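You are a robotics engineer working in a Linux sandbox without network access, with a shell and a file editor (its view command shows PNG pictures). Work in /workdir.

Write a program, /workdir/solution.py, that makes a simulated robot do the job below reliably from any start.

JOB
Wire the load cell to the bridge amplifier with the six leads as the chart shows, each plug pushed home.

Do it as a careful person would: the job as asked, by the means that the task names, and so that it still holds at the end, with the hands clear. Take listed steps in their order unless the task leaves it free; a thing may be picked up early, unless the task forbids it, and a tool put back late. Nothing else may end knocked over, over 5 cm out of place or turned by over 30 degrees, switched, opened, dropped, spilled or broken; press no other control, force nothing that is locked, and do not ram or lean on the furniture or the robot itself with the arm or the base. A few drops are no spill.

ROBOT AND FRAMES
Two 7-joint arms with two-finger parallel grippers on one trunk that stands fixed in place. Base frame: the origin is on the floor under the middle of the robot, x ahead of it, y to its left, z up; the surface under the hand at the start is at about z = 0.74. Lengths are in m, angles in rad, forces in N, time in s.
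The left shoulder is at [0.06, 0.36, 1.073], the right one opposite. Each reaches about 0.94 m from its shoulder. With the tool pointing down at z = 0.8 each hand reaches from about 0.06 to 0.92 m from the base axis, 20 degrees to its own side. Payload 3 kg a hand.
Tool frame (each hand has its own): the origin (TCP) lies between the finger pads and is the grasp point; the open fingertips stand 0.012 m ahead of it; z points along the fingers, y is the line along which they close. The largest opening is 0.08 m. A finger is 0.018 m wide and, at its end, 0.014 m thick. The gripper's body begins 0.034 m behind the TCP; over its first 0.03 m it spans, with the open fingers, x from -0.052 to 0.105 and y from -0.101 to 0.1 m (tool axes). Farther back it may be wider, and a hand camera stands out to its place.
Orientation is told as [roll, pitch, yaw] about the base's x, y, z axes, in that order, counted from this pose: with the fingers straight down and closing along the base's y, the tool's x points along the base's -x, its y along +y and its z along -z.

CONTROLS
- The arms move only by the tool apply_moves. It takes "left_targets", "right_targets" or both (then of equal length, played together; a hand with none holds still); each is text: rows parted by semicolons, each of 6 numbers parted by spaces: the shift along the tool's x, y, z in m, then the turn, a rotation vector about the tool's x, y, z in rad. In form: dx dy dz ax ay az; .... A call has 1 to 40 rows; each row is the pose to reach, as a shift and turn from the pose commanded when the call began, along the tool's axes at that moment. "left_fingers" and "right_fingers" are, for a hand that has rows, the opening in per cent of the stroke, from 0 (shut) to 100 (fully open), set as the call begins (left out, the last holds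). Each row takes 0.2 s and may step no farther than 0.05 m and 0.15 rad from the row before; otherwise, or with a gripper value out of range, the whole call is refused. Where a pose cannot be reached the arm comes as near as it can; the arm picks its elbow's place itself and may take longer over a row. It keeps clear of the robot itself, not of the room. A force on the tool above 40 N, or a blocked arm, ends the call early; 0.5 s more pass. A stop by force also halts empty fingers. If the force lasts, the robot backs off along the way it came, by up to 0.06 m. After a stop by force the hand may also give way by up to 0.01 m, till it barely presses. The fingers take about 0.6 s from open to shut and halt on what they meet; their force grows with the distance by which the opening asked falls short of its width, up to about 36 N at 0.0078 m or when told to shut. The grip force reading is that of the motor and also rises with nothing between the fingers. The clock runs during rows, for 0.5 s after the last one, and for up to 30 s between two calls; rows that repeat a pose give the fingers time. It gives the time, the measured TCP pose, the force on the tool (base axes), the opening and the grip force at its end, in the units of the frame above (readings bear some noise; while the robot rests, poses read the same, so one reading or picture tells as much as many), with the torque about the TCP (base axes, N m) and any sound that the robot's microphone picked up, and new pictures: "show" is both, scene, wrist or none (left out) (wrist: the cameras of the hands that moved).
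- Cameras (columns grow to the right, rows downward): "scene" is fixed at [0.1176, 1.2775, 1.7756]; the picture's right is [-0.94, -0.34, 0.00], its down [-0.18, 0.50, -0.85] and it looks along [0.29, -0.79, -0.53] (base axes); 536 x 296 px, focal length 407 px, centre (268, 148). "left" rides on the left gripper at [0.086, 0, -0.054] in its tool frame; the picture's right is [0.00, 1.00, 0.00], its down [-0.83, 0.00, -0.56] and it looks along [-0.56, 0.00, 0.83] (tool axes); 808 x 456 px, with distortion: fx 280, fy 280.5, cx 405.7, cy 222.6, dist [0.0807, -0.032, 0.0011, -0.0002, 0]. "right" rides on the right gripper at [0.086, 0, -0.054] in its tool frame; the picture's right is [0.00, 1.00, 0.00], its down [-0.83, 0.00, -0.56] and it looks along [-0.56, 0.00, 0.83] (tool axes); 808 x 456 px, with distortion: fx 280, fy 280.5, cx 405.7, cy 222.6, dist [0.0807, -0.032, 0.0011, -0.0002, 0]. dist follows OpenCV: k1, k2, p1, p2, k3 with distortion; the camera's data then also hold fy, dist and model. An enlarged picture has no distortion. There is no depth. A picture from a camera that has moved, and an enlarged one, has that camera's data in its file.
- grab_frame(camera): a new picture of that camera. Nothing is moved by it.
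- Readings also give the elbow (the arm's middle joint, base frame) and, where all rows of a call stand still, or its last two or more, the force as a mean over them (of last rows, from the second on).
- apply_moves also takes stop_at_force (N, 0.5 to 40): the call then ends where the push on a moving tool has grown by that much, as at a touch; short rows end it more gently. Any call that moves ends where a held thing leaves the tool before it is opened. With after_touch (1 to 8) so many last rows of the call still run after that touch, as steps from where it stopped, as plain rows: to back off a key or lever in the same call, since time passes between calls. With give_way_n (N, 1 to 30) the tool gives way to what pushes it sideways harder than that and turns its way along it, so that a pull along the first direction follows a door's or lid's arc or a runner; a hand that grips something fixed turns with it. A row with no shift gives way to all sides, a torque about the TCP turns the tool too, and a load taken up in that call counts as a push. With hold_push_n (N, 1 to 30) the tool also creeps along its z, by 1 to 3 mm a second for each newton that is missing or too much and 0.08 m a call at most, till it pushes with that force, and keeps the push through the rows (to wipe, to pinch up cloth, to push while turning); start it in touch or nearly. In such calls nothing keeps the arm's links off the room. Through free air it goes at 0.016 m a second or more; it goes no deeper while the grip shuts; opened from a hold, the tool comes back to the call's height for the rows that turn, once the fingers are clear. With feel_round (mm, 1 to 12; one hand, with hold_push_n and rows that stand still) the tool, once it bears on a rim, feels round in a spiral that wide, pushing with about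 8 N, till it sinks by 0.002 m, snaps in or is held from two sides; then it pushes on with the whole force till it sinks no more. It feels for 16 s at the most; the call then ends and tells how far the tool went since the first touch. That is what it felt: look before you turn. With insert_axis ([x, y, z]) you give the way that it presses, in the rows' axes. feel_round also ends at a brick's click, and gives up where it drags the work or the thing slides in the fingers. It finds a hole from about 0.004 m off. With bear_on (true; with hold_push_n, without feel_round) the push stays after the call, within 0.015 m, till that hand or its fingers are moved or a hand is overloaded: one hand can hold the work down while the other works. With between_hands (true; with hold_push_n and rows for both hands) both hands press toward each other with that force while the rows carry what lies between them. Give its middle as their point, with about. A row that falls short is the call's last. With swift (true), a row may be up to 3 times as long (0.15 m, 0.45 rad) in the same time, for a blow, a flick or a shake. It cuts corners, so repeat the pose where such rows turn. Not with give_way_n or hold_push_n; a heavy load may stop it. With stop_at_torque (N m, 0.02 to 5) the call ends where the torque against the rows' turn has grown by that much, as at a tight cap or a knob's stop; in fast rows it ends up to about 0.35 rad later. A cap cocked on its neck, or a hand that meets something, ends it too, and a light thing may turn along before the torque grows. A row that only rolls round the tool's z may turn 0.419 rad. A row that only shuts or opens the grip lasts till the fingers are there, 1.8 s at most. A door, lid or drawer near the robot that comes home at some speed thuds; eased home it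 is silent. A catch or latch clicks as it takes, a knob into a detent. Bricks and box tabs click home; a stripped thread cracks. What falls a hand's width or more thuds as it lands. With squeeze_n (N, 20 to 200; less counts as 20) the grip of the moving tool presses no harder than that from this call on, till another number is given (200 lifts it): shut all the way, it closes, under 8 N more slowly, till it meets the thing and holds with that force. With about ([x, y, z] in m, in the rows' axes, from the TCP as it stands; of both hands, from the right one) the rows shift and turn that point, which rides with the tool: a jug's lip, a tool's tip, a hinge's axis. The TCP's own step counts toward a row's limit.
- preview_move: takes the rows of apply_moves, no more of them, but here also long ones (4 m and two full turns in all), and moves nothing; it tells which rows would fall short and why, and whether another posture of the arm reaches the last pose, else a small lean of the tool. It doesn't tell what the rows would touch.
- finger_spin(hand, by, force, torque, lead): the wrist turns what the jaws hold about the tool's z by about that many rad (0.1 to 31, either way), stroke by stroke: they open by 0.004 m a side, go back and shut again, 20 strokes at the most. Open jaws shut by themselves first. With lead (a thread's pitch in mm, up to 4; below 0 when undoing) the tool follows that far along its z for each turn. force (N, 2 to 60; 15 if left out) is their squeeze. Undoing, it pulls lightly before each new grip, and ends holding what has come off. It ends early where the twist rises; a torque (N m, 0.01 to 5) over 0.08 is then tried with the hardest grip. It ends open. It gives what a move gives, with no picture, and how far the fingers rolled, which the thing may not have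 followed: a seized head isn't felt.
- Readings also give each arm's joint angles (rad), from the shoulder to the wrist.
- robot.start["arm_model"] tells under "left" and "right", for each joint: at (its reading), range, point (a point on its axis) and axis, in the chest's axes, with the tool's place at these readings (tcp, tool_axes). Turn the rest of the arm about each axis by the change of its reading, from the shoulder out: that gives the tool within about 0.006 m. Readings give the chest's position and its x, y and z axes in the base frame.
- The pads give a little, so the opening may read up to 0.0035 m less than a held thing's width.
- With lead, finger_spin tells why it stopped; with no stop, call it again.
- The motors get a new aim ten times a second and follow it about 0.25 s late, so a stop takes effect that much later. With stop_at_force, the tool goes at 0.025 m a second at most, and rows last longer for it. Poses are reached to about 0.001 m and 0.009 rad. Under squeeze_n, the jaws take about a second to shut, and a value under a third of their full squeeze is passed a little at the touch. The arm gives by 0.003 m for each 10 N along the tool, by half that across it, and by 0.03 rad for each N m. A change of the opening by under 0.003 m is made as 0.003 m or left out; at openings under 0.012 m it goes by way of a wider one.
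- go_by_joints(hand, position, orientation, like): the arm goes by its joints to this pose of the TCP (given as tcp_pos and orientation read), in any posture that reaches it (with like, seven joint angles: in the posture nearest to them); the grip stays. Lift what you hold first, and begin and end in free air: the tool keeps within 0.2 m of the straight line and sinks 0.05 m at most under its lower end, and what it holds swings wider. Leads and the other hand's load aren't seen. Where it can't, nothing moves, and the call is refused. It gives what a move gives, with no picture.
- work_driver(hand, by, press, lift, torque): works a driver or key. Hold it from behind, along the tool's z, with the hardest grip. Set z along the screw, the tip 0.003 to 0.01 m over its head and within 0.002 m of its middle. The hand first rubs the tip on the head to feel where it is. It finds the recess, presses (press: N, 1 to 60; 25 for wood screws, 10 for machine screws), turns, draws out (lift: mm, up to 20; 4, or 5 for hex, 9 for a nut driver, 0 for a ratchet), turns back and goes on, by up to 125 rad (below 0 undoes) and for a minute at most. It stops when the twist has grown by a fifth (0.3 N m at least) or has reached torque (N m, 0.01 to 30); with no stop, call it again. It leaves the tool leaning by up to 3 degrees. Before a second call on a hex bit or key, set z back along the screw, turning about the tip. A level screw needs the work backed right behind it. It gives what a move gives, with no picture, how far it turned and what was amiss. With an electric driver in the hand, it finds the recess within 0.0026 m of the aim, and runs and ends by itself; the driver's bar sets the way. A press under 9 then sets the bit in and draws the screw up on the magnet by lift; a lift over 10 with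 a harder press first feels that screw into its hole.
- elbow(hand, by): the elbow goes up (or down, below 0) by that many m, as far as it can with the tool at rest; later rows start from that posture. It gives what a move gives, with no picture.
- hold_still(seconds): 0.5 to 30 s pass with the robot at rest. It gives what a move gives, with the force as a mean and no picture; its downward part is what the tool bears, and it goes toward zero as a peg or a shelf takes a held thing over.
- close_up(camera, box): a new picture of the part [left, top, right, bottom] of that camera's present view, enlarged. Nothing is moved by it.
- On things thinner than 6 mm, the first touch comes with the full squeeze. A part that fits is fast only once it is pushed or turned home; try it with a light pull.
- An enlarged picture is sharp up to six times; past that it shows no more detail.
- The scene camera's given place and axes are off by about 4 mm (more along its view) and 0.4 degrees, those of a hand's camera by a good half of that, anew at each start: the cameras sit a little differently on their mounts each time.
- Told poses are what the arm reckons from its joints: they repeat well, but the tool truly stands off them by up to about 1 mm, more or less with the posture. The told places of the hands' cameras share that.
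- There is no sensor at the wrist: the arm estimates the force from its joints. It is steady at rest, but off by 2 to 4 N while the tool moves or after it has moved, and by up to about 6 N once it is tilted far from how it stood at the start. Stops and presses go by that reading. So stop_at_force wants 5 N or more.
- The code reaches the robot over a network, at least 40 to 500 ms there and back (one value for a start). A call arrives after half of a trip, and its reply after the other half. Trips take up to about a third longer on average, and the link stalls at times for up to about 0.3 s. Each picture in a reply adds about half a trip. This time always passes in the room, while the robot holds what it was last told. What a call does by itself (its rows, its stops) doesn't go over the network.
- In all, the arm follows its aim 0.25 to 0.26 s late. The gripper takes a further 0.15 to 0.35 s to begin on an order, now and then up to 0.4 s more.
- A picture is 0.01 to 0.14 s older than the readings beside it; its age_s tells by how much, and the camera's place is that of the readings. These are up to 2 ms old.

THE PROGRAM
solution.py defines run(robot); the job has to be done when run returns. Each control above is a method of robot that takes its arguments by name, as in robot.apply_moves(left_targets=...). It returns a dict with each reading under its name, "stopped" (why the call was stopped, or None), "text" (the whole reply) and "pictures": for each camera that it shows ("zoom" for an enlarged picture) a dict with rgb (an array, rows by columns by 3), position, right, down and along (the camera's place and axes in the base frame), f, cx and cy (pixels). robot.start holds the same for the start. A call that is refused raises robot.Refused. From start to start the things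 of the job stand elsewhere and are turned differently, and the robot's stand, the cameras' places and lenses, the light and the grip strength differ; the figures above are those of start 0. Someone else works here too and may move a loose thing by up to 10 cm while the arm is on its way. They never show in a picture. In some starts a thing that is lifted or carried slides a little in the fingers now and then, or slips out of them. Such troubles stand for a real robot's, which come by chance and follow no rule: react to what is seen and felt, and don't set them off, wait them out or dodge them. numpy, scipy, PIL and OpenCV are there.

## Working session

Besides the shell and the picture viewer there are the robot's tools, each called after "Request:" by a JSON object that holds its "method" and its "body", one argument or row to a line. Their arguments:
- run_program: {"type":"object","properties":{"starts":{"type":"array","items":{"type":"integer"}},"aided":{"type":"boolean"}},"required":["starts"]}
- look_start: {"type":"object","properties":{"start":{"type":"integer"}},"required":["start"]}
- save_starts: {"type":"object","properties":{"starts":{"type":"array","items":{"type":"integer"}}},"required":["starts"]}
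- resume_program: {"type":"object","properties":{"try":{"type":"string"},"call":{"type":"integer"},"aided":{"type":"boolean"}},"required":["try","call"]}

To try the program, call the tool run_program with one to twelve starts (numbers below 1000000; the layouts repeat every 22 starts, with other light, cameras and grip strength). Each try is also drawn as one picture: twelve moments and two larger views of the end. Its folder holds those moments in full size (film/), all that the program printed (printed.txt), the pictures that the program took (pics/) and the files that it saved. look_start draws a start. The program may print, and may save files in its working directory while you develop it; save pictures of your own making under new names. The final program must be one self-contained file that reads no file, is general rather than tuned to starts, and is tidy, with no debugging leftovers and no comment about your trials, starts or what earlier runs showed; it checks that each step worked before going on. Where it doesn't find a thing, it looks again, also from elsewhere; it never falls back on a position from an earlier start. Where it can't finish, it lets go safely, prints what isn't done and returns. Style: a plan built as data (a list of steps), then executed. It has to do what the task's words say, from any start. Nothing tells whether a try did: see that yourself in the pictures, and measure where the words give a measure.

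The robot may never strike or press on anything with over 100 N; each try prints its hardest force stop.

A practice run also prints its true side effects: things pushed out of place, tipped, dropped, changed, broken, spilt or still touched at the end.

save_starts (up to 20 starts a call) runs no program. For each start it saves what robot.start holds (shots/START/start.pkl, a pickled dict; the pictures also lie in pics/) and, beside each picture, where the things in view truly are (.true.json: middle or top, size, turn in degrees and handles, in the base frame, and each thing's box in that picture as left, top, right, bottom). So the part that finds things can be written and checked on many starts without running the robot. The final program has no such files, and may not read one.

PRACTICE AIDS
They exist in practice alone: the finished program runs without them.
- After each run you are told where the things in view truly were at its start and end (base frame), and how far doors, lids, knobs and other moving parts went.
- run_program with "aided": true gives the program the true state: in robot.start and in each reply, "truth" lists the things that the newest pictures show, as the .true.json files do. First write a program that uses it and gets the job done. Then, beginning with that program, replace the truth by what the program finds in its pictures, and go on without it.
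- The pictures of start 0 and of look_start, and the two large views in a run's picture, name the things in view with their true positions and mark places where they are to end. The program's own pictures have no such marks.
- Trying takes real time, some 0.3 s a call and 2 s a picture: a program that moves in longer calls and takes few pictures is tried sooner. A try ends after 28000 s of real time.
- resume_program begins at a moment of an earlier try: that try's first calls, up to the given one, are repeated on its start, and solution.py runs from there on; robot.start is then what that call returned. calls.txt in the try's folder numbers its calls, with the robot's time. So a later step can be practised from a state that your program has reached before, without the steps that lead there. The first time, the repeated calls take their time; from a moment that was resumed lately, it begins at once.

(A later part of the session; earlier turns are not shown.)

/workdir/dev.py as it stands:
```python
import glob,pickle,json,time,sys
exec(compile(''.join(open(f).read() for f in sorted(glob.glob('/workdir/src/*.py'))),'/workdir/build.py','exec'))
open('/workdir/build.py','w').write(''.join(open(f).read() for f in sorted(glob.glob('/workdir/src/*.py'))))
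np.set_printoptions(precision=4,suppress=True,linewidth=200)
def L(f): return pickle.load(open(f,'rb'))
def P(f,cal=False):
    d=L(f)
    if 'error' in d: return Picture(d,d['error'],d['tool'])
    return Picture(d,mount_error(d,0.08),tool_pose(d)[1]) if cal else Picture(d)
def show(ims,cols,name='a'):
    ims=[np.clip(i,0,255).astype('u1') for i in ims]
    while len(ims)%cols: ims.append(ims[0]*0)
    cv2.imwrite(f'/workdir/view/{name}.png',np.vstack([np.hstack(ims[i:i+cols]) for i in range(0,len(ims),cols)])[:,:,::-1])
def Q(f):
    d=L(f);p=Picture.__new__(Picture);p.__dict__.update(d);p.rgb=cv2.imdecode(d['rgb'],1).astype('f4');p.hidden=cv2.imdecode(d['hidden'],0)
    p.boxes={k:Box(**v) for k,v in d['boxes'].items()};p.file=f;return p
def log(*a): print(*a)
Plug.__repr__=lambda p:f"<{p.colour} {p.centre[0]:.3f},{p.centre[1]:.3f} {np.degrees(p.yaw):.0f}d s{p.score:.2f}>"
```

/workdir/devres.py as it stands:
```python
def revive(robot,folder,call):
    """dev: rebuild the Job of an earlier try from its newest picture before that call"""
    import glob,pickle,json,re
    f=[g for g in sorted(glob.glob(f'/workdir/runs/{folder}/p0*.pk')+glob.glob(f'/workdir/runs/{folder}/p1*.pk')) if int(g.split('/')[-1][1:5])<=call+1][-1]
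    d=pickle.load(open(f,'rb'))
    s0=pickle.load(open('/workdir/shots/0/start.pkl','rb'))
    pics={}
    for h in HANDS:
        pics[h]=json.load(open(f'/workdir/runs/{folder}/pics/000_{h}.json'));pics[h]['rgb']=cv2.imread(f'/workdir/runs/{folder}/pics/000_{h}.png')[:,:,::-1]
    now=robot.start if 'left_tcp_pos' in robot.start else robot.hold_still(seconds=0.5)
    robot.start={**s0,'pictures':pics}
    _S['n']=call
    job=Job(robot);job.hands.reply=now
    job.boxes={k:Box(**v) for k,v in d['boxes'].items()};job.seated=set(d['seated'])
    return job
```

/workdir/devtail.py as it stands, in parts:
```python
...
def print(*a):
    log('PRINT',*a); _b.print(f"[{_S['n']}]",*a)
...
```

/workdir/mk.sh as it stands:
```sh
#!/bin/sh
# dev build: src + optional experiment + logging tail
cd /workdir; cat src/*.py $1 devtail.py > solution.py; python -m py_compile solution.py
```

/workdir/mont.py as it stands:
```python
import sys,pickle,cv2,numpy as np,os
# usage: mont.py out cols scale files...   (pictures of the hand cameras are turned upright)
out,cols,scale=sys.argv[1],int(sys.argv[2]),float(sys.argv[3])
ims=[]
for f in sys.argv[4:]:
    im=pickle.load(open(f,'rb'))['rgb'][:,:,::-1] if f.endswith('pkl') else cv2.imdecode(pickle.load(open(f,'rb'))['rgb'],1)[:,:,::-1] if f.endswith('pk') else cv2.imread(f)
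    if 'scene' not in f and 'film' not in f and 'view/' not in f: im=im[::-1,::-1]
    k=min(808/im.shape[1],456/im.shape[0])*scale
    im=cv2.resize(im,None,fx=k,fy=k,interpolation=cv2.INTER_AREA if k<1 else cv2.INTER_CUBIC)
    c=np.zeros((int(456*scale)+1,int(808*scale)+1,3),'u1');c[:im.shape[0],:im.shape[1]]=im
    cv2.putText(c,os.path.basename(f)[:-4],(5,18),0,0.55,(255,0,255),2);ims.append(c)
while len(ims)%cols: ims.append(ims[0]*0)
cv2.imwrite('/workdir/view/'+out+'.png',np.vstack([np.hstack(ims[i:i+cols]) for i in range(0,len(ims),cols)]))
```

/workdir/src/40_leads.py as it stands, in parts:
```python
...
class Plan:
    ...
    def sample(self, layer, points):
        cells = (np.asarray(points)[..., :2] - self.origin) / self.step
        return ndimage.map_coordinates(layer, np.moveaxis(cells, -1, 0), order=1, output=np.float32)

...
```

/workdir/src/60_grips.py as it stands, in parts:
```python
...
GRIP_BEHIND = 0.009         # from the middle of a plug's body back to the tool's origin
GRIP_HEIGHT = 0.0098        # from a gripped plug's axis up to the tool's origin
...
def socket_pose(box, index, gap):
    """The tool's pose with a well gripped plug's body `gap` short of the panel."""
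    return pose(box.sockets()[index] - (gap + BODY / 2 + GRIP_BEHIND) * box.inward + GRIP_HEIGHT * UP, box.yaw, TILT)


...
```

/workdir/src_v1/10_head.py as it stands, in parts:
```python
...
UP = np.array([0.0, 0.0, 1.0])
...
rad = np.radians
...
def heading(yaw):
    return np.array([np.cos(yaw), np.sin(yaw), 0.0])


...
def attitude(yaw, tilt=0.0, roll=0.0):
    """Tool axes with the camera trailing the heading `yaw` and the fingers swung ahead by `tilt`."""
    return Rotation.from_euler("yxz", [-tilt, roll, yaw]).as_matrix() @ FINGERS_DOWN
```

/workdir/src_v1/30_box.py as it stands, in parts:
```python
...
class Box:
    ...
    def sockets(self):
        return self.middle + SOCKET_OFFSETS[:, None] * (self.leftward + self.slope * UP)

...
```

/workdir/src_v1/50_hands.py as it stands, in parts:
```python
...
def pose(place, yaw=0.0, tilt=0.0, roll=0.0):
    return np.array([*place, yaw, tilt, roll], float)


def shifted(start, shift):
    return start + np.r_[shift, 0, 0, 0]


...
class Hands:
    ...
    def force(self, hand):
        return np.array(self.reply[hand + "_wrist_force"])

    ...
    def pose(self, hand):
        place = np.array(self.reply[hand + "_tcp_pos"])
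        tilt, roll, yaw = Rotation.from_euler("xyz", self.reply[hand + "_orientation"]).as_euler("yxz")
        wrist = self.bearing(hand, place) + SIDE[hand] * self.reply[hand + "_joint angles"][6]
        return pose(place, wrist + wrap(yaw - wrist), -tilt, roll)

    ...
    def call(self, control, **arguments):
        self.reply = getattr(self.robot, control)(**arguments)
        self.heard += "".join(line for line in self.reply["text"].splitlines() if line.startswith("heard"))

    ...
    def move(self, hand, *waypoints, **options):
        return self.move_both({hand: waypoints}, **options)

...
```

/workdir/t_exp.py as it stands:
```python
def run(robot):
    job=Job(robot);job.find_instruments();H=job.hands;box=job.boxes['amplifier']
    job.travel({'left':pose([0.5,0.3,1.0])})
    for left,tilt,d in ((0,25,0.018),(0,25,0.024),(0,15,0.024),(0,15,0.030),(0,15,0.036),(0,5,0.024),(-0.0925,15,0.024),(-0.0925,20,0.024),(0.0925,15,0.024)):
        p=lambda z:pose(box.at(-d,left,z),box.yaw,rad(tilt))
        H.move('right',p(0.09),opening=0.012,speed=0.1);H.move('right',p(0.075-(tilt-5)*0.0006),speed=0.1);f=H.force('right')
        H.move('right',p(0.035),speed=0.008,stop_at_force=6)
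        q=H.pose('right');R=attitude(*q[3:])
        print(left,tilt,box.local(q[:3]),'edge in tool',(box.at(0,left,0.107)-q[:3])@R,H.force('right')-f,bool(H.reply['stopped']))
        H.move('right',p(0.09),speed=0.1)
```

```bash
cd /workdir; cut -c1-230 runs/022_start8/log.txt; grep -E "push|real|PRINT|!" runs/022_start4/log.txt | cut -c1-250
```

```text
[15 13s] green [<green 0.667,0.042 95d s0.71>, <green 0.623,0.038 98d s0.71>]
[15 13s] direct amplifier <right 0.624,0.029 98d/25 cost 0.00 tail 0.00 >
[20 23s] landing <green 0.608,-0.012 0d s0.06>
[26 36s] box [-0.     -0.     -0.0001] -0.0286 [0.     0.0004 0.0003]
[41 50s]   push 7.9:1 7.0:4 6.5:6 6.3:7 3.5:3 3.1:6 2.5:8 2.1:10 1.6:13 1.0:15 0.7:16 -2.1:12 heard: snap [-11.8   0.5  -0.1]
[46 56s] green [<green 0.628,0.026 57d s0.68>]
[46 56s] direct cell <left 0.623,0.018 57d/25 cost 0.47 tail 0.00 >
[55 71s] box [ 0.0003 -0.0004  0.0006] 0.1884 [-0.      0.     -0.0008]
[69 84s]   push 7.9:6 7.9:6 5.7:4 4.7:7 4.3:9 3.6:8 3.4:12 3.1:14 1.2:13 0.1:13 -0.6:12 heard: snap [-12.6   0.3   1.8]
[74 90s] white [<white 0.653,-0.259 62d s0.81>, <white 0.693,-0.282 63d s0.76>]
[74 90s] direct amplifier <right 0.648,-0.267 62d/25 cost 0.00 tail 0.00 >
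[79 100s] landing <white 0.524,-0.288 75d s0.05>
[85 112s] box [-0.0001 -0.0009 -0.0009] 0.4963 [ 0.0001  0.0001 -0.0002]
[100 126s]   push 7.6:2 7.3:4 6.2:5 4.9:4 3.3:4 2.7:5 2.3:7 1.5:9 0.8:11 0.6:12 -1.7:10 -3.1:9 heard: snap [-9.4 -1.3  0.8]
[105 132s] white [<white 0.507,-0.286 -73d s0.76>]
[105 132s] direct cell <left 0.505,-0.278 -73d/25 cost 0.08 tail 0.00 >
[114 149s] box [-0.0002  0.0004 -0.0005] -0.265 [ 0.     -0.0003 -0.    ]
[129 163s]   push 7.4:3 6.7:4 6.4:6 5.6:9 5.1:10 4.6:13 4.6:15 4.6:20 4.5:23 4.5:26 4.4:29 4.1:31  [-32.1   2.3   7. ]
[129 163s] PRINT HALF white cell
[134 169s] blue [<blue 0.621,0.010 33d s0.69>, <blue 0.600,-0.137 43d s0.68>]
[134 169s] direct amplifier <right 0.593,-0.143 43d/25 cost 0.00 tail 0.00 >
[139 178s] landing <blue 0.548,-0.108 75d s0.06>
[145 190s] box [ 0.0008 -0.0016 -0.0004] 0.9169 [ 0.      0.0001 -0.0002]
[163 206s]   push 8.7:7 7.8:6 6.5:6 5.6:8 5.1:10 4.3:13 4.2:14 4.0:16 3.1:17 1.8:16 1.3:17 0.2:18 -1.5:19 -1.7:21 -3.7:18  [-18.2   0.3   3.1]
[163 206s] PRINT HALF blue amplifier
[168 212s] blue [<blue 0.625,0.012 34d s0.66>]
[168 212s] relocate <right 0.561,-0.037 43d/10 cost 1.90 tail 0.08 >
[173 222s] landing <blue 0.548,-0.108 75d s0.06>
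[181 235s] blue [<blue 0.558,-0.077 122d s0.74>]
[181 235s] direct cell <left 0.563,-0.085 -238d/25 cost 0.92 tail 0.00 >
[190 260s] box [-0.0003 -0.0006 -0.    ] 0.2012 [ 0.0003 -0.0001 -0.0003]
[205 274s]   push 8.4:5 7.6:7 6.7:6 5.0:6 3.9:8 3.5:10 2.8:13 2.8:12 2.3:15 2.0:16 0.3:15 -1.3:15 heard: snap [-14.6  -0.9   2.5]
[210 280s] black [<black 0.504,0.088 68d s0.77>, <black 0.547,0.071 67d s0.75>]
[210 280s] direct amplifier <right 0.501,0.079 68d/25 cost 0.00 tail 0.00 >
[215 290s] landing <black 0.500,0.024 75d s0.06>
[221 302s] box [ 0.0045  0.001  -0.0006] -1.1233 [-0.0001  0.0005  0.0002]
[236 316s]   push 8.4:3 7.7:5 5.4:4 4.9:5 4.9:6 4.1:8 3.3:11 3.1:13 2.3:15 1.5:16 0.3:16 -1.9:16 heard: snap [-16.1  -0.5   2.5]
[241 321s] black [<black 0.519,0.056 128d s0.78>]
[241 321s] direct cell <right 0.525,0.049 128d/25 cost 0.00 tail 0.00 >
[250 340s] box [-0.0016  0.0004 -0.0003] -0.6322 [ 0.0013  0.0011 -0.0005]
[265 354s]   push 7.2:0 6.2:2 5.3:3 4.4:4 2.5:2 1.3:3 0.4:4 0.2:6 -0.6:7 -0.8:9 -2.7:7 -3.7:7 heard: snap [-6.5 -4.8  0.7]
[270 360s] red [<red 0.672,0.494 67d s0.71>, <red 0.714,0.475 67d s0.70>]
[270 360s] direct cell <left 0.669,0.486 67d/25 cost 0.00 tail 0.00 >
[275 370s] landing <red 0.512,0.288 -75d s0.05>
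[281 382s] box [ 0.0012  0.     -0.0002] 0.7984 [ 0.0002 -0.0004  0.0002]
[298 398s]   push 7.9:4 7.1:5 6.2:5 4.8:5 3.9:5 3.5:7 3.1:10 2.7:13 2.4:14 1.9:18 1.9:21 1.9:24 -0.4:22 -3.0:20 heard: snap [-20.4  -1.4   5.5]
[303 404s] red [<red 0.484,0.225 -90d s0.77>]
[303 404s] direct amplifier <left 0.484,0.234 -90d/25 cost 0.00 tail 0.00 >
[312 420s] box [ 0.0012 -0.0001  0.0009] 0.1587 [ 0.0005 -0.0002 -0.0003]
[328 435s]   push 8.2:5 6.8:5 6.0:6 5.8:8 5.4:10 4.5:14 3.5:14 2.5:15 0.7:13 0.4:14 -1.6:13 -2.6:13 -3.5:14  [-13.6   6.9   2.4]
[328 435s] PRINT HALF red amplifier
[333 441s] yellow [<yellow 0.402,0.368 72d s0.72>, <yellow 0.447,0.356 73d s0.71>]
[333 441s] direct cell <left 0.400,0.359 72d/25 cost 0.05 tail 0.00 >
[338 451s] landing <yellow 0.452,0.060 -75d s0.05>
[344 464s] box [ 0.0002 -0.0001  0.0007] -0.5478 [ 0.0003 -0.0001  0.0001]
[363 481s]   push 9.0:6 7.5:6 6.2:6 5.5:7 5.4:9 5.1:12 5.0:15 5.0:17 4.9:24 4.8:26 3.2:25 2.5:27 2.0:28 0.5:28 -1.7:23 -4.0:22 heard: snap [-21.9  -0.2   2.4]
[368 487s] yellow [<yellow 0.429,0.032 -120d s0.68>]
[368 487s] direct amplifier <left 0.433,0.039 -120d/25 cost 0.00 tail 0.00 >
[377 505s] box [0.0037 0.0012 0.0004] -1.8401 [-0.0001 -0.0005 -0.0002]
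[392 520s]   push 7.4:3 6.9:5 6.2:7 5.8:8 3.7:6 3.0:6 2.7:8 2.2:10 1.1:14 0.7:16 -1.2:14 -2.3:13 heard: snap [-13.    4.1   1.2]
[394 522s] PRINT 12 seated
[394 522s] real 1031.3216 cpu 15.0966
[42 56s]   push 7.0:1 6.6:3 5.8:3 4.4:4 3.3:4 2.4:5 1.1:8 0.6:10 0.5:11 -0.2:13 -1.9:13 -2.0:13 -3.4:12 heard: snap [-11.9  -1.2   2.1]
[70 91s]   push 8.3:5 8.1:7 7.2:9 6.8:9 6.0:13 5.5:15 5.1:16 4.7:17 2.9:19 2.7:20 1.5:20 heard: snap [-20.1   0.7   1.8]
[97 133s]   push 8.2:3 6.3:4 6.3:4 5.2:7 4.7:9 4.1:10 2.0:7 0.6:7 heard: snap [-7.1  2.  -0.3]
[136 194s]   push 8.1:3 6.6:4 6.6:4 5.2:4 4.9:7 4.0:8 3.0:10 1.7:9 0.5:10 heard: snap [-9.8 -0.9  3.9]
[190 280s]   push 9.5:8 8.9:9 6.8:5 6.2:7 5.2:11 5.0:13 4.7:17 4.2:18 4.0:20 3.4:21 0.9:18 0.2:19 0.1:21 -2.3:19 -2.4:22 -4.2:20  [-20.6  -0.2   3.4]
[190 280s] PRINT HALF blue amplifier
[208 309s]    ! stopped in row 7 (right hand): the force on the tool changed by as much as was asked; the commanded pose now lies on the row's line, as far along as the tool got []
[224 325s]   push 11.3:0 11.2:3 11.2:9 11.2:12 11.1:20 10.7:19 10.5:23 9.8:25 7.5:20 7.5:23 5.3:20 3.7:19 2.8:20 0.9:20 0.6:22 -1.7:17 -3.4:17  [-16.9  -3.7  -1.9]
[224 325s] PRINT HALF blue cell
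[252 370s]   push 7.6:3 6.6:4 5.1:4 4.2:6 3.7:8 3.3:9 2.1:9 1.2:10 0.1:10 heard: snap [-10.5  -0.3  -1.5]
[280 409s]   push 8.5:6 7.4:6 6.4:7 5.7:8 5.5:11 4.8:14 4.3:17 3.8:19 1.8:16 1.7:19 -0.0:17 heard: snap [-16.9  -1.    2.1]
[313 456s]   push 7.5:1 7.0:4 5.8:3 4.9:4 4.3:4 3.4:6 3.1:8 2.8:10 2.7:14 2.6:18 0.3:18 -0.6:15 -1.6:18 -3.6:17  [-17.1   2.4   3.3]
[313 456s] PRINT HALF red cell
[339 496s]   push 7.7:4 6.3:5 5.9:7 5.5:9 4.5:11 3.9:14 2.8:13 1.5:13 0.0:14 heard: snap [-14.8   3.2   1.4]
[369 540s]   push 8.0:6 7.3:4 6.1:5 5.1:4 4.1:4 3.6:6 2.7:8 2.3:11 1.5:12 0.6:12 -1.5:13 heard: snap [-12.8   0.9   0.6]
[397 583s]   push 8.5:3 8.0:6 6.2:4 4.7:7 4.7:6 3.7:9 3.1:12 2.8:13 1.7:14 0.5:14 -0.9:15 heard: snap [-14.4  -2.    1.2]
[399 586s] PRINT 12 seated
[399 586s] real 1062.527 cpu 17.4123
```

View /workdir/runs/022_start8/film.png

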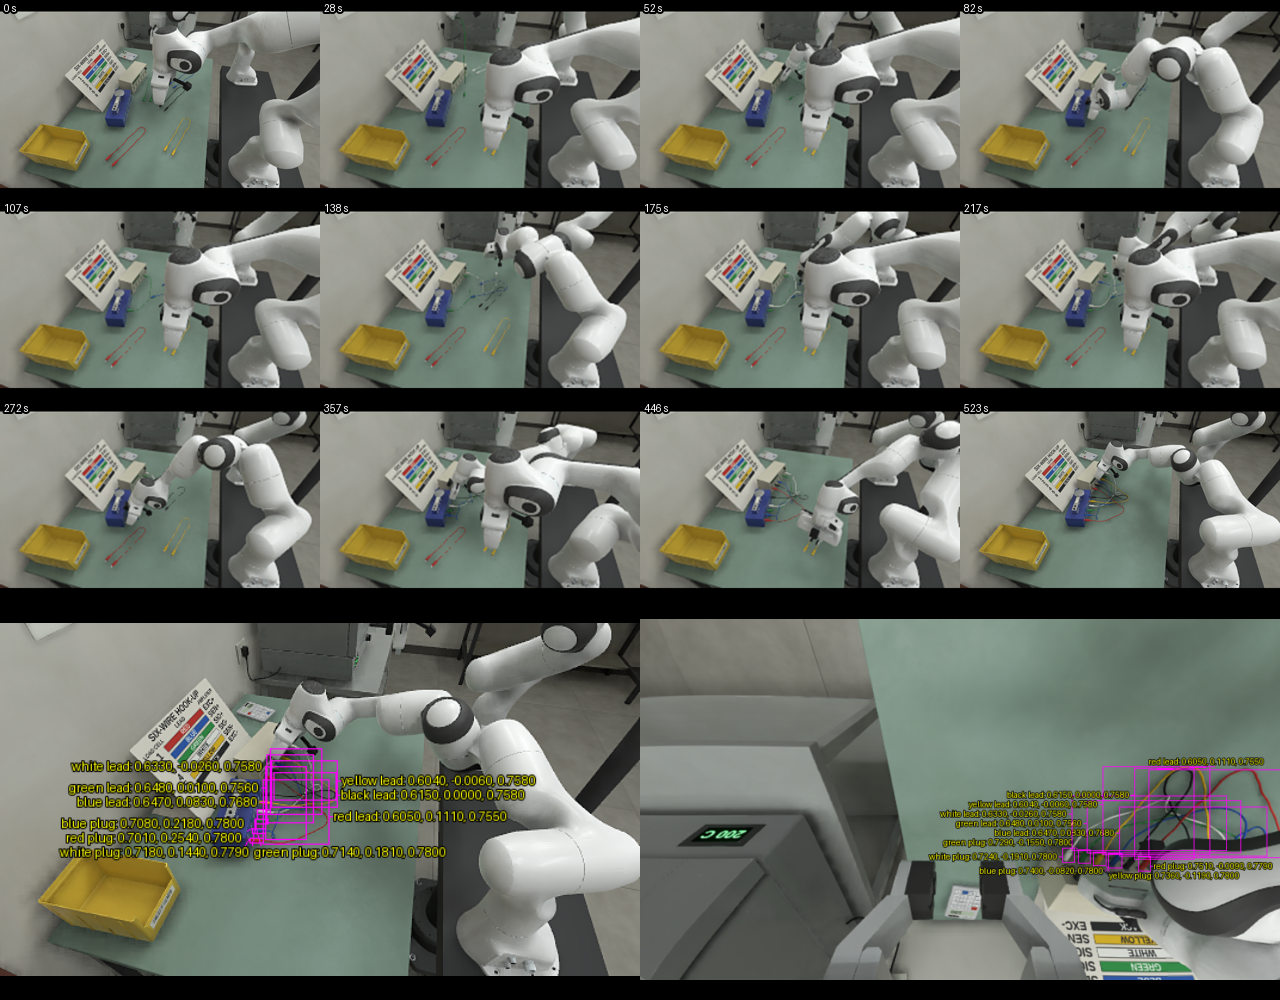

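```bash
cd /workdir
cat > /tmp/a.py <<'E'
from dev import *
for run in ('022_start8','022_start4'):
    fs=sorted(glob.glob(f'/workdir/runs/{run}/*insert*z.pk'))[1::2]
    pushes=[l for l in open(f'/workdir/runs/{run}/log.txt') if ' push ' in l]
    ims=[]
    for f,pl in zip(fs,pushes):
        p=Q(f)
        if f==fs[0] and run[-1]=='8': print(p.truth)
        T=p.truth['things'] if isinstance(p.truth,dict) else p.truth
        c=[np.array(t['middle']) for t in T if 'plug' in t['name']]
        c=min(c,key=lambda m:np.linalg.norm(m-p.pose[:3]))
        d=c-p.pose[:3]; y=p.pose[3]
        tr=[tuple(map(float,w.split(':'))) for w in pl.split() if ':' in w and w[-1].isdigit()]
        print(f[-18:-3],np.round([d@heading(y)*1e3,d@heading(y+np.pi/2)*1e3,d[2]*1e3],1),np.degrees(p.pose[4:]).round(2),'peak',max(t[1] for t in tr),'end',tr[-1][0],'snap' in pl)
E
python /tmp/a.py; python mont.py a 6 0.36 $(ls runs/022_start8/*insert*z.pk | awk 'NR%2==0') $(ls runs/022_start4/*insert*z.pk | awk 'NR%2==0')
```

```text
[{'name': 'red lead', 'centre': [0.641, 0.358, 0.742], 'corners': [[0.587, 0.27, 0.742], [0.619, 0.258, 0.742], [0.708, 0.456, 0.746], [0.665, 0.474, 0.746]], 'top_z': 0.746}, {'name': 'red plug', 'centre': [0.675, 0.496, 0.746], 'size': [0.012, 0.012, 0.051], 'yaw': -3.0, 'tilt': 90, 'foot_top_z': [0.74, 0.752]}, {'name': 'red plug', 'centre': [0.717, 0.478, 0.746], 'size': [0.012, 0.012, 0.051], 'yaw': 154.0, 'tilt': 90, 'foot_top_z': [0.74, 0.752]}, {'name': 'blue lead', 'centre': [0.444, -0.259, 0.742], 'corners': [[0.377, -0.334, 0.742], [0.4, -0.352, 0.742], [0.523, -0.171, 0.746], [0.484, -0.147, 0.746]], 'top_z': 0.746}, {'name': 'blue plug', 'centre': [0.496, -0.127, 0.746], 'size': [0.012, 0.012, 0.051], 'yaw': -19.0, 'tilt': 90, 'foot_top_z': [0.74, 0.752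]}, {'name': 'blue plug', 'centre': [0.535, -0.15, 0.746], 'size': [0.012, 0.012, 0.051], 'yaw': 146.0, 'tilt': 90, 'foot_top_z': [0.74, 0.752]}, {'name': 'green lead', 'centre': [0.56, -0.105, 0.75], 'corners': [[0.473, -0.121, 0.746], [0.481, -0.147, 0.75], [0.676, -0.149, 0.781], [0.617, 0.01, 0.746]], 'top_z': 0.781}, {'name': 'green plug', 'centre': [0.699, -0.153, 0.781], 'size': [0.012, 0.012, 0.051], 'yaw': -95.0, 'tilt': 90, 'foot_top_z': [0.774, 0.787]}, {'name': 'green plug', 'centre': [0.631, 0.029, 0.746], 'size': [0.012, 0.012, 0.051], 'yaw': -33.0, 'tilt': 90, 'foot_top_z': [0.74, 0.752]}, {'name': 'white lead', 'centre': [0.603, -0.389, 0.742], 'corners': [[0.537, -0.464, 0.742], [0.563, -0.482, 0.742], [0.682, -0.301, 0.746], [0.643, -0.277, 0.746]], 'top_z': 0.746}, {'name': 'white plug', 'centre': [0.655, -0.257, 0.746], 'size': [0.012, 0.012, 0.051], 'yaw': 145.0, 'tilt': 90, 'foot_top_z': [0.74, 0.752]}, {'name': 'white plug', 'centre': [0.695, -0.281, 0.746], 'size': [0.012, 0.012, 0.051], 'yaw': 143.0, 'tilt': 90, 'foot_top_z': [0.74, 0.752]}, {'name': 'yellow lead', 'centre': [0.389, 0.229, 0.742], 'corners': [[0.35, 0.136, 0.742], [0.384, 0.131, 0.742], [0.443, 0.335, 0.746], [0.399, 0.347, 0.746]], 'top_z': 0.746}, {'name': 'yellow plug', 'centre': [0.405, 0.37, 0.746], 'size': [0.012, 0.012, 0.051], 'yaw': 152.0, 'tilt': 90, 'foot_top_z': [0.74, 0.752]}, {'name': 'yellow plug', 'centre': [0.449, 0.357, 0.746], 'size': [0.012, 0.012, 0.051], 'yaw': -10.0, 'tilt': 90, 'foot_top_z': [0.74, 0.752]}, {'name': 'black lead', 'centre': [0.474, -0.049, 0.742], 'corners': [[0.42, -0.133, 0.742], [0.448, -0.147, 0.742], [0.54, 0.05, 0.746], [0.497, 0.067, 0.746]], 'top_z': 0.746}]Traceback (most recent call last):
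  File "/tmp/a.py", line 10, in <module>
    c=[np.array(t['middle']) for t in T if 'plug' in t['name']]
                ~^^^^^^^^^^
KeyError: 'middle'
```

View /workdir/view/a.png

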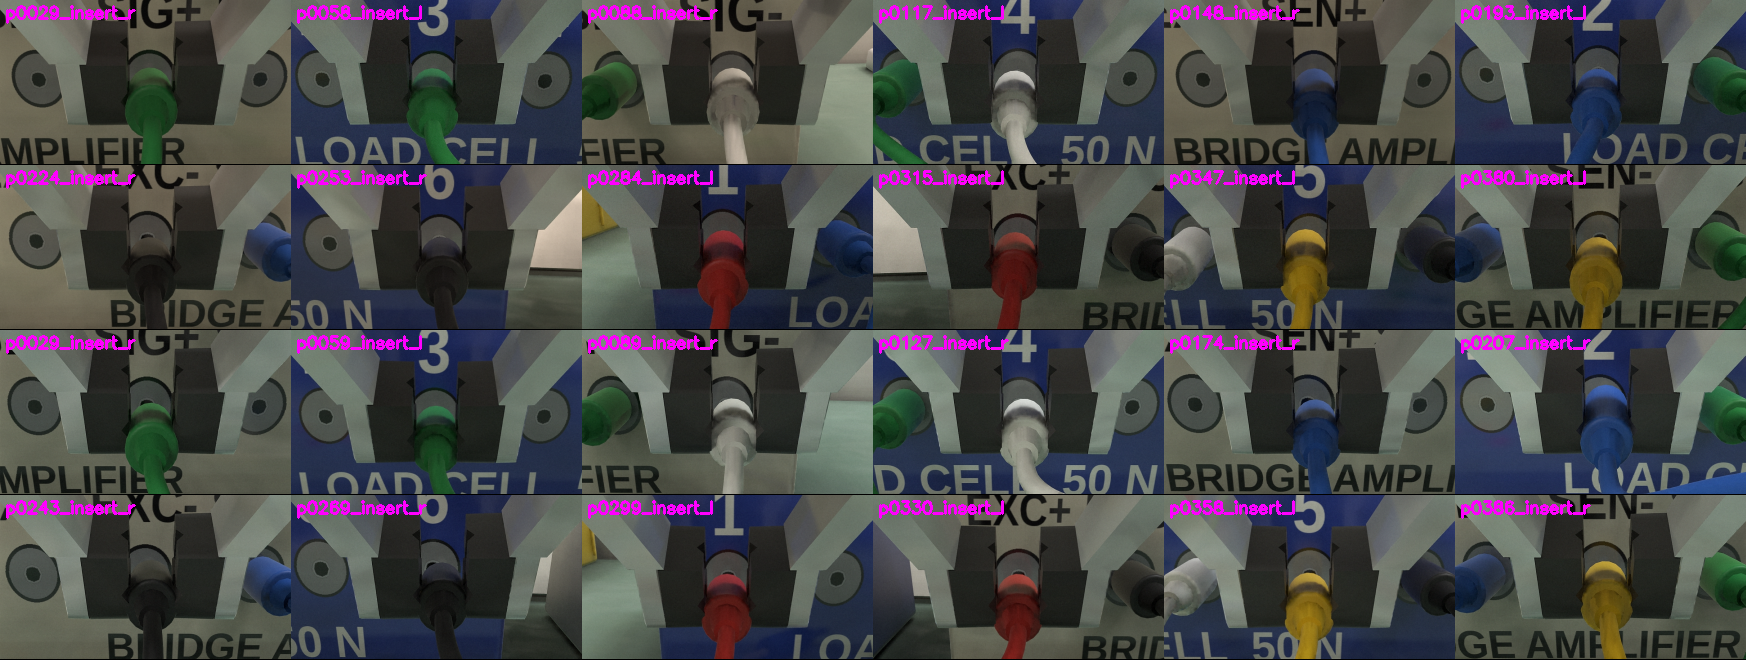

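```bash
cd /workdir && sed -i "s/t\['middle'\]/t['centre']/; /print(p.truth)/d" /tmp/a.py && python /tmp/a.py
cat devres.py > t_exp.py; cat >> t_exp.py <<'E'
def run(robot):
    job=revive(robot,'022_start8',116);H=job.hands;hand='left';box=job.boxes['cell'];home=socket_pose(box,3,0)
    B=np.array([box.inward,box.leftward,UP])
    def rep(tag):
        H.call('hold_still',seconds=0.6);r=H.reply
        log(tag,'pos',(B@(H.pose(hand)-home)[:3]*1e3).round(1),'ang',np.degrees(H.pose(hand)-home)[3:].round(1),'F',(B@r['left_mean force']).round(1),'T',(B@r['left_wrist_torque']).round(2),H.heard)
    def rel(d,a=(0,0,0),n=1):
        p=H.pose(hand);q=p+np.r_[0,0,0,rad(a)]
        piv=attitude(*p[3:]).T@(box.sockets()[3]+0.005*box.inward-p[:3])
        q[:3]+=np.array(d)@B*1e-3+attitude(*p[3:])@piv-attitude(*q[3:])@piv
        H.move(hand,*np.linspace(p,q,n+1)[1:],speed=0.01)
    def tr():
        o=robot.close_up(camera='left',box=[350,150,460,260])
        log([(t['centre'],t['tilt'],t['foot_top_z']) for t in o['truth'] if t['name']=='white plug' and t['centre'][1]>0])
    rep('free');tr()
    for g in (0.014,0.012,0.010,0.008,0.006):
        H.move(hand,socket_pose(box,3,g),speed=0.01);rep(g)
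    for i in range(3): rel((1,0,0));rep('in')
    tr()
    for name,d,a in (('z',(0,0,0.7),(0,0,0)),('y',(0,0.7,0),(0,0,0)),('tilt',(0,0,0),(0,2,0)),('yaw',(0,0,0),(1.5,0,0))):
        for s in (1,1,-2,-1,-1,2):
            if 'snap' in H.heard: return tr()
            rel(np.array(d)*s,np.array(a)*s,2);rep(f'{name}{s:+d}')
    tr()
E
./mk.sh t_exp.py
```

```text
p0029_insert_rz [ 9.5 -0.9 -9.6] [25.21  0.1 ] peak 16.0 end -2.1 True
p0058_insert_lz [ 11.6  -0.1 -10.2] [25.21 -0.26] peak 14.0 end -0.6 True
p0088_insert_rz [10.   0.1 -8.3] [25.1  0. ] peak 12.0 end -3.1 True
p0117_insert_lz [ 13.2   0.5 -10.7] [25.21  0.  ] peak 31.0 end 4.1 False
p0148_insert_rz [12.9 -0.8 -9.6] [24.81 -0.26] peak 21.0 end -3.7 False
p0193_insert_lz [ 11.   -0.6 -10. ] [24.87 -0.16] peak 16.0 end -1.3 True
p0224_insert_rz [ 31.  -36.5  -8.1] [24.81  0.1 ] peak 16.0 end -1.9 True
p0253_insert_rz [30.3 73.3 -9.7] [25.1 -0.1] peak 9.0 end -3.7 True
p0284_insert_lz [ 11.1  -0.  -10. ] [24.81  0.  ] peak 24.0 end -3.0 True
p0315_insert_lz [ 13.   0. -10.] [24.98  0.26] peak 15.0 end -3.5 False
p0347_insert_lz [ 13.1  -0.3 -10. ] [24.98 -0.26] peak 28.0 end -4.0 True
p0380_insert_lz [  8.8   0.1 -10.4] [24.81  0.26] peak 16.0 end -2.3 True
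p0029_insert_rz [  8.1   0.1 -10.7] [24.98  0.1 ] peak 13.0 end -3.4 True
p0059_insert_lz [14.6  0.9 -9.5] [25.38  0.05] peak 20.0 end 1.5 True
p0089_insert_rz [ 12.4  -0.8 -10.4] [24.92 -0.16] peak 10.0 end 0.6 True
p0127_insert_rz [ 11.7  -0.1 -10.2] [25.1   0.16] peak 10.0 end 0.5 True
p0174_insert_rz [ 12.4  -0.3 -10.4] [24.69 -0.21] peak 22.0 end -4.2 False
p0207_insert_rz [10.4 -0.3 -7.7] [24.92  0.1 ] peak 25.0 end -3.4 False
p0243_insert_rz [ 29.5 -35.7 -10. ] [25.27  0.  ] peak 10.0 end 0.1 True
p0269_insert_rz [33.2 76.5 -9.4] [24.58  0.1 ] peak 19.0 end -0.0 True
p0299_insert_lz [11.7  0.5 -9.6] [25.32 -0.05] peak 18.0 end -3.6 False
p0330_insert_lz [12.3  0.3 -9.4] [25.04 -0.16] peak 14.0 end 0.0 True
p0358_insert_lz [ 11.5   0.2 -10. ] [24.69 -0.1 ] peak 13.0 end -1.5 True
p0386_insert_rz [11.4 -0.2 -9.5] [24.98  0.16] peak 15.0 end -0.9 True
```

Request:
{"method": "resume_program", "body": {
  "try": "022_start8",
  "call": 116,
  "aided": true
}}

```text
start 8: the program ran to its end; ended at 227 s after 68 calls; force stops 0; side effects: lc white lead b is still touched; picture: runs/023_start8/film.png
truly, at the start (base frame, m): red lead middle [0.641, 0.358, 0.742]; red plug middle [0.675, 0.496, 0.746], turned -3.0 degrees; red plug middle [0.717, 0.478, 0.746], turned 154.0 degrees; blue lead middle [0.444, -0.259, 0.742]; blue plug middle [0.496, -0.127, 0.746], turned -12.0 degrees; blue plug middle [0.535, -0.15, 0.746], turned 146.0 degrees; green lead middle [0.662, -0.096, 0.742]; green plug middle [0.623, 0.04, 0.746], turned -177.0 degrees; green plug middle [0.669, 0.046, 0.746], turned -179.0 degrees; white lead middle [0.603, -0.389, 0.742]; white plug middle [0.655, -0.257, 0.746], turned 145.0 degrees; white plug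 middle [0.695, -0.281, 0.746], turned 143.0 degrees; yellow lead middle [0.389, 0.229, 0.742]; yellow plug middle [0.405, 0.37, 0.746], turned 152.0 degrees; yellow plug middle [0.449, 0.357, 0.746], turned -10.0 degrees; black lead middle [0.474, -0.049, 0.742]
truly, at the end (base frame, m): red lead middle [0.641, 0.358, 0.742]; red plug middle [0.675, 0.496, 0.746], turned -3.0 degrees; red plug middle [0.717, 0.478, 0.746], turned 154.0 degrees; blue lead middle [0.492, -0.118, 0.743]; blue plug middle [0.62, 0.007, 0.748], turned 108.0 degrees; blue plug middle [0.603, -0.136, 0.746], turned 131.0 degrees; green lead middle [0.65, 0.009, 0.757]; green plug middle [0.724, -0.158, 0.78], turned -93.0 degrees; green plug middle [0.714, 0.181, 0.78], turned -71.0 degrees; white lead middle [0.629, -0.027, 0.766]; white plug middle [0.721, -0.195, 0.78], turned -88.0 degrees; white plug middle [0.717, 0.145, 0.779], turned 89.0 degrees; yellow lead middle [0.389, 0.229, 0.742]; yellow plug middle [0.405, 0.37, 0.746], turned 152.0 degrees; yellow plug middle [0.449, 0.357, 0.746], turned -10.0 degrees; black lead middle [0.474, -0.049, 0.742]
```

```bash
cd /workdir; cat $(ls -d runs/* | tail -1)/log.txt | cut -c1-200
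```

```text
[117 153s] free pos [-20.4   0.3   0.4] ang [0.3 0.2 0. ] F [-0.7 -0.9 -0.9] T [ 0.05  0.   -0.05] 
[118 153s] [([0.701, 0.143, 0.779], 91, [0.772, 0.786])]
[120 156s] 0.014 pos [-14.4   0.3  -0.5] ang [-0.2 -0.2  0.3] F [-1.4 -0.   0.1] T [ 0.04 -0.08 -0.03] 
[122 158s] 0.012 pos [-11.7  -0.4   0.4] ang [ 0.2 -0.1  0. ] F [-0.6 -0.  -1.1] T [ 0.07 -0.17  0.01] 
[124 160s] 0.01 pos [-10.4  -0.3   0.3] ang [ 0.2 -0.1  0. ] F [-2.3 -0.2 -1.1] T [ 0.1  -0.16  0.06] 
[126 162s] 0.008 pos [-7.7  0.3 -0.2] ang [-0.4 -0.1  0. ] F [-1.8 -0.4 -0.7] T [ 0.03 -0.27 -0.1 ] 
[128 164s] 0.006 pos [-6.8 -0.1 -0.2] ang [ 0.  -0.1  0. ] F [-2.9  0.4 -1.5] T [ 0.03 -0.07  0.03] 
[130 166s] in pos [-6.4 -0.2 -0.2] ang [ 0.  -0.2  0. ] F [-4.9  0.7 -0.9] T [ 0.09 -0.09 -0.04] 
[132 169s] in pos [-6. -0. -0.] ang [ 0.1 -0.2  0.1] F [-7.   1.1 -0.3] T [ 0.07 -0.16 -0.04] 
[134 171s] in pos [-5.8 -0.1 -0. ] ang [ 0.1 -0.2  0.1] F [-8.   1.2  0. ] T [ 0.09 -0.15 -0.03] 
[135 171s] [([0.716, 0.144, 0.779], 93, [0.771, 0.787])]
[137 173s] z+1 pos [-5.6 -0.1  0.1] ang [ 0.1 -0.4  0.1] F [-7.5  0.7 -1.6] T [ 0.07 -0.11 -0.05] 
[139 176s] z+1 pos [-5.6 -0.1  0.1] ang [ 0.1 -0.4  0.1] F [-7.4  0.7 -1.6] T [ 0.06 -0.11 -0.04] 
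[141 178s] z-2 pos [-5.6 -0.1 -0. ] ang [ 0.1 -0.3  0.1] F [-8.3  1.2 -0.1] T [ 0.08 -0.14 -0.05] 
[143 180s] z-1 pos [-5.6 -0.1 -0.1] ang [ 0.1 -0.2  0.1] F [-9.2  1.8  1.7] T [ 0.08 -0.2  -0.03] 
[145 182s] z-1 pos [-5.6 -0.1 -0.1] ang [ 0.1 -0.2  0.1] F [-9.2  1.8  1.6] T [ 0.08 -0.2  -0.02] 
[147 185s] z+2 pos [-5.6 -0.1 -0.1] ang [ 0.1 -0.2  0.1] F [-8.5  1.3  0.1] T [ 0.06 -0.15 -0.03] 
[149 187s] y+1 pos [-5.5 -0.  -0.1] ang [-0.1 -0.2  0. ] F [-7.8 -0.3 -0.5] T [ 0.07 -0.16 -0.09] 
[151 189s] y+1 pos [-5.5  0.2 -0.1] ang [-0.2 -0.2 -0.1] F [-7.  -2.1 -1. ] T [ 0.03 -0.16 -0.15] 
[153 192s] y-2 pos [-5.5 -0.  -0.1] ang [ 0.1 -0.3  0.1] F [-8.4  1.1  0.1] T [ 0.06 -0.16 -0.06] 
[155 194s] y-1 pos [-5.5 -0.3 -0.3] ang [ 0.1 -0.3  0.1] F [-8.3  1.1  0. ] T [ 0.06 -0.16 -0.05] 
[157 196s] y-1 pos [-5.5 -0.5 -0.3] ang [ 0.3 -0.3  0.2] F [-8.9  2.8  0.5] T [ 0.14 -0.2   0.05] 
[159 199s] y+2 pos [-5.5 -0.4 -0.3] ang [ 0.1 -0.3  0.1] F [-8.3  1.3 -0. ] T [ 0.11 -0.19  0.  ] 
[161 201s] tilt+1 pos [-5.7 -0.4 -0.5] ang [0.  1.6 0. ] F [-10.1   1.7   1.6] T [ 0.05 -0.11  0.02] 
[163 203s] tilt+1 pos [-6.  -0.4 -0.7] ang [0.2 3.7 0.3] F [-10.2   1.6   5.6] T [ 0.13 -0.1  -0.05] 
[165 206s] tilt-2 pos [-4.9 -0.3  0.5] ang [ 0.1 -0.   0.2] F [-9.9  1.4  1.2] T [-0.   -0.17  0.01] 
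[167 208s] tilt-1 pos [-4.5 -0.4  1.6] ang [ 0.1 -1.7  0.1] F [-7.   0.3  0.3] T [ 0.09 -0.08  0.1 ] 
[169 210s] tilt-1 pos [-3.9 -0.6  2.8] ang [ 0.2 -3.9  0.1] F [-7.3  1.  -1. ] T [ 0.   -0.27  0.1 ] 
[171 212s] tilt+2 pos [-4.5 -0.3  0.4] ang [ 0.2 -0.   0.1] F [-6.6 -0.1 -0.8] T [ 0.02 -0.44 -0.1 ] 
[173 215s] yaw+1 pos [-4.5 -0.8  0.6] ang [ 1.3 -0.1  0.2] F [-6.5 -0.1 -0.6] T [ 0.12 -0.22 -0.14] 
[175 217s] yaw+1 pos [-4.1 -1.8  0.6] ang [ 3.  -0.3 -0.2] F [-7.5  1.2  0.1] T [ 0.12 -0.14 -0.24] 
[177 219s] yaw-2 pos [-4.3 -0.3  0.3] ang [ 0.1  0.1 -0.2] F [-5.9  0.2  0.3] T [ 0.19 -0.09 -0.24] 
[179 222s] yaw-1 pos [-4.2  0.7  0.5] ang [-1.3 -0.2 -0.1] F [-5.5 -0.2  0.2] T [-0.03  0.08  0.14] 
[181 224s] yaw-1 pos [-4.2  1.1  0.6] ang [-2.5  0.  -0.3] F [-5.8 -0.6  0.9] T [0.12 0.08 0.08] 
[183 226s] yaw+2 pos [-4.2 -0.3  0.6] ang [ 0.1 -0.  -0.2] F [-6.1  1.2 -1. ] T [ 0.05 -0.21 -0.21] 
[184 226s] [([0.717, 0.145, 0.779], 92, [0.772, 0.787])]
[184 226s] real 368.8925 cpu 0.9737
```

```bash
cd /workdir && cat devres.py > t_exp.py; cat >> t_exp.py <<'E'
def run(robot):
    job=revive(robot,'022_start8',116);H=job.hands;hand='left';box=job.boxes['cell'];home=socket_pose(box,3,0)
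    B=np.array([box.inward,box.leftward,UP])
    def rep(tag):
        r=H.reply
        log(tag,'pos',(B@(H.pose(hand)-home)[:3]*1e3).round(1),'ang',np.degrees(H.pose(hand)-home)[3:].round(1),'F',(B@r['left_wrist_force']).round(1),'T',(B@r['left_wrist_torque']).round(2),H.heard,
        [(t['centre'],t['tilt'],t['foot_top_z']) for t in r.get('truth',[]) if t['name']=='white plug' and t['centre'][1]>0])
    def tr():
        o=robot.close_up(camera='left',box=[350,150,460,260])
        log([(t['centre'],t['tilt'],t['foot_top_z']) for t in o['truth'] if t['name']=='white plug' and t['centre'][1]>0])
    off=np.array([0,0,0.0015,0,rad(-1),0])
    H.move(hand,socket_pose(box,3,0.018)+off,speed=0.01);rep('free');tr()
    H.move(hand,socket_pose(box,3,0.005)+off,speed=0.01);rep('a');tr()
    for i in range(14):
        H.move(hand,shifted(H.pose(hand),0.0013*box.inward));rep(i)
        if i%3==2: tr()
        if 'snap' in H.heard or -H.force(hand)@box.inward>34: break
    tr()
E
./mk.sh t_exp.py
```

```text
(no output)
```

Request:
{"method": "resume_program", "body": {
  "try": "022_start8",
  "call": 116,
  "aided": true
}}

```text
start 8: the program ran to its end; ended at 160 s after 11 calls; force stops 0; side effects: lc white lead b is still touched; picture: runs/024_start8/film.png
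truly, at the start (base frame, m): red lead middle [0.641, 0.358, 0.742]; red plug middle [0.675, 0.496, 0.746], turned -3.0 degrees; red plug middle [0.717, 0.478, 0.746], turned 154.0 degrees; blue lead middle [0.444, -0.259, 0.742]; blue plug middle [0.496, -0.127, 0.746], turned -12.0 degrees; blue plug middle [0.535, -0.15, 0.746], turned 146.0 degrees; green lead middle [0.662, -0.096, 0.742]; green plug middle [0.623, 0.04, 0.746], turned -177.0 degrees; green plug middle [0.669, 0.046, 0.746], turned -179.0 degrees; white lead middle [0.603, -0.389, 0.742]; white plug middle [0.655, -0.257, 0.746], turned 145.0 degrees; white plug middle [0.695, -0.281, 0.746], turned 143.0 degrees; yellow lead middle [0.389, 0.229, 0.742]; yellow plug middle [0.405, 0.37, 0.746], turned 152.0 degrees; yellow plug middle [0.449, 0.357, 0.746], turned -10.0 degrees; black lead middle [0.474, -0.049, 0.742]
truly, at the end (base frame, m): red lead middle [0.641, 0.358, 0.742]; red plug middle [0.675, 0.496, 0.746], turned -3.0 degrees; red plug middle [0.717, 0.478, 0.746], turned 154.0 degrees; blue lead middle [0.492, -0.118, 0.743]; blue plug middle [0.62, 0.007, 0.748], turned 108.0 degrees; blue plug middle [0.603, -0.136, 0.746], turned 131.0 degrees; green lead middle [0.65, 0.009, 0.758]; green plug middle [0.724, -0.158, 0.78], turned -93.0 degrees; green plug middle [0.714, 0.181, 0.78], turned -67.0 degrees; white lead middle [0.629, -0.027, 0.767]; white plug middle [0.721, -0.195, 0.78], turned -97.0 degrees; white plug middle [0.72, 0.145, 0.78], turned 100.0 degrees; yellow lead middle [0.389, 0.229, 0.742]; yellow plug middle [0.405, 0.37, 0.746], turned 152.0 degrees; yellow plug middle [0.449, 0.357, 0.746], turned -10.0 degrees; black lead middle [0.474, -0.049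, 0.742]
```

```bash
cd /workdir; cat $(ls -d runs/* | tail -1)/log.txt | cut -c1-200
```

```text
[117 152s] free pos [-18.    0.    1.2] ang [-0.3 -1.4  0.4] F [-0.6 -1.5 -1.2] T [ 0.33 -0.12 -0.1 ]  [([0.704, 0.143, 0.779], 89, [0.772, 0.786])]
[118 152s] [([0.704, 0.142, 0.779], 89, [0.772, 0.786])]
[119 155s] a pos [-6.3 -0.3  1.5] ang [ 0.2 -1.1  0. ] F [-6.5  0.7  0. ] T [ 0.12 -0.12 -0.07]  [([0.715, 0.144, 0.78], 90, [0.773, 0.787])]
[120 155s] [([0.715, 0.144, 0.78], 90, [0.773, 0.787])]
[121 156s] 0 pos [-5.5 -0.3  1.6] ang [ 0.2 -1.1  0. ] F [-7.8  0.9  0.4] T [ 0.03 -0.12 -0.07]  [([0.716, 0.144, 0.78], 90, [0.773, 0.787])]
[122 157s] 1 pos [-4.5 -0.6  1.8] ang [ 0.2 -1.1  0. ] F [-10.    1.2   1. ] T [ 0.15 -0.18 -0.07]  [([0.717, 0.145, 0.78], 90, [0.773, 0.787])]
[123 158s] 2 pos [-3.7 -0.4  1.7] ang [ 0.2 -1.1  0. ] F [-9.2  0.9  1. ] T [ 0.17 -0.15 -0.04]  [([0.718, 0.145, 0.78], 90, [0.773, 0.787])]
[124 158s] [([0.718, 0.145, 0.78], 90, [0.773, 0.787])]
[125 159s] 3 pos [-2.2 -0.3  1.7] ang [ 0.2 -1.1  0. ] F [-8.3  0.5  0.2] T [ 0.17 -0.13 -0.06]  [([0.719, 0.145, 0.78], 90, [0.773, 0.787])]
[126 160s] 4 pos [-1.1 -0.4  1.8] ang [ 0.2 -1.1  0. ] F [-8.6  0.6  1.5] T [ 0.2  -0.08 -0.12] heard: snap [([0.72, 0.145, 0.78], 90, [0.773, 0.787])]
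[127 160s] [([0.72, 0.145, 0.78], 90, [0.773, 0.787])]
[127 160s] real 26.1668 cpu 0.7912
```

```bash
cd /workdir
cat > /tmp/b.py <<'E'
from dev import *
ims=[]
for f in ['022_start8/p0029_insert_rz','022_start8/p0117_insert_lz','022_start8/p0193_insert_lz','022_start8/p0224_insert_rz','022_start8/p0253_insert_rz','022_start4/p0207_insert_rz','022_start4/p0269_insert_rz','022_start8/p0088_insert_rz']:
    p=Q(f'runs/{f}.pk')
    y=p.pose[3];c=p.pose[:3]-GRIP_HEIGHT*UP+(GRIP_BEHIND-0.015)*heading(y)
    o=np.arange(-0.011,0.011,0.00005);o2=np.arange(-0.011,0.013,0.00005)[::-1]
    im=p.sample(c-o[None,:,None]*heading(y+np.pi/2)+o2[:,None,None]*UP)
    ims.append(255*(im/255)**0.6)
print(p.rgb.shape,p.f)
show(ims,4)
E
python /tmp/b.py
```

```text
(455, 808, 3) [1129.8 1129.8]
```

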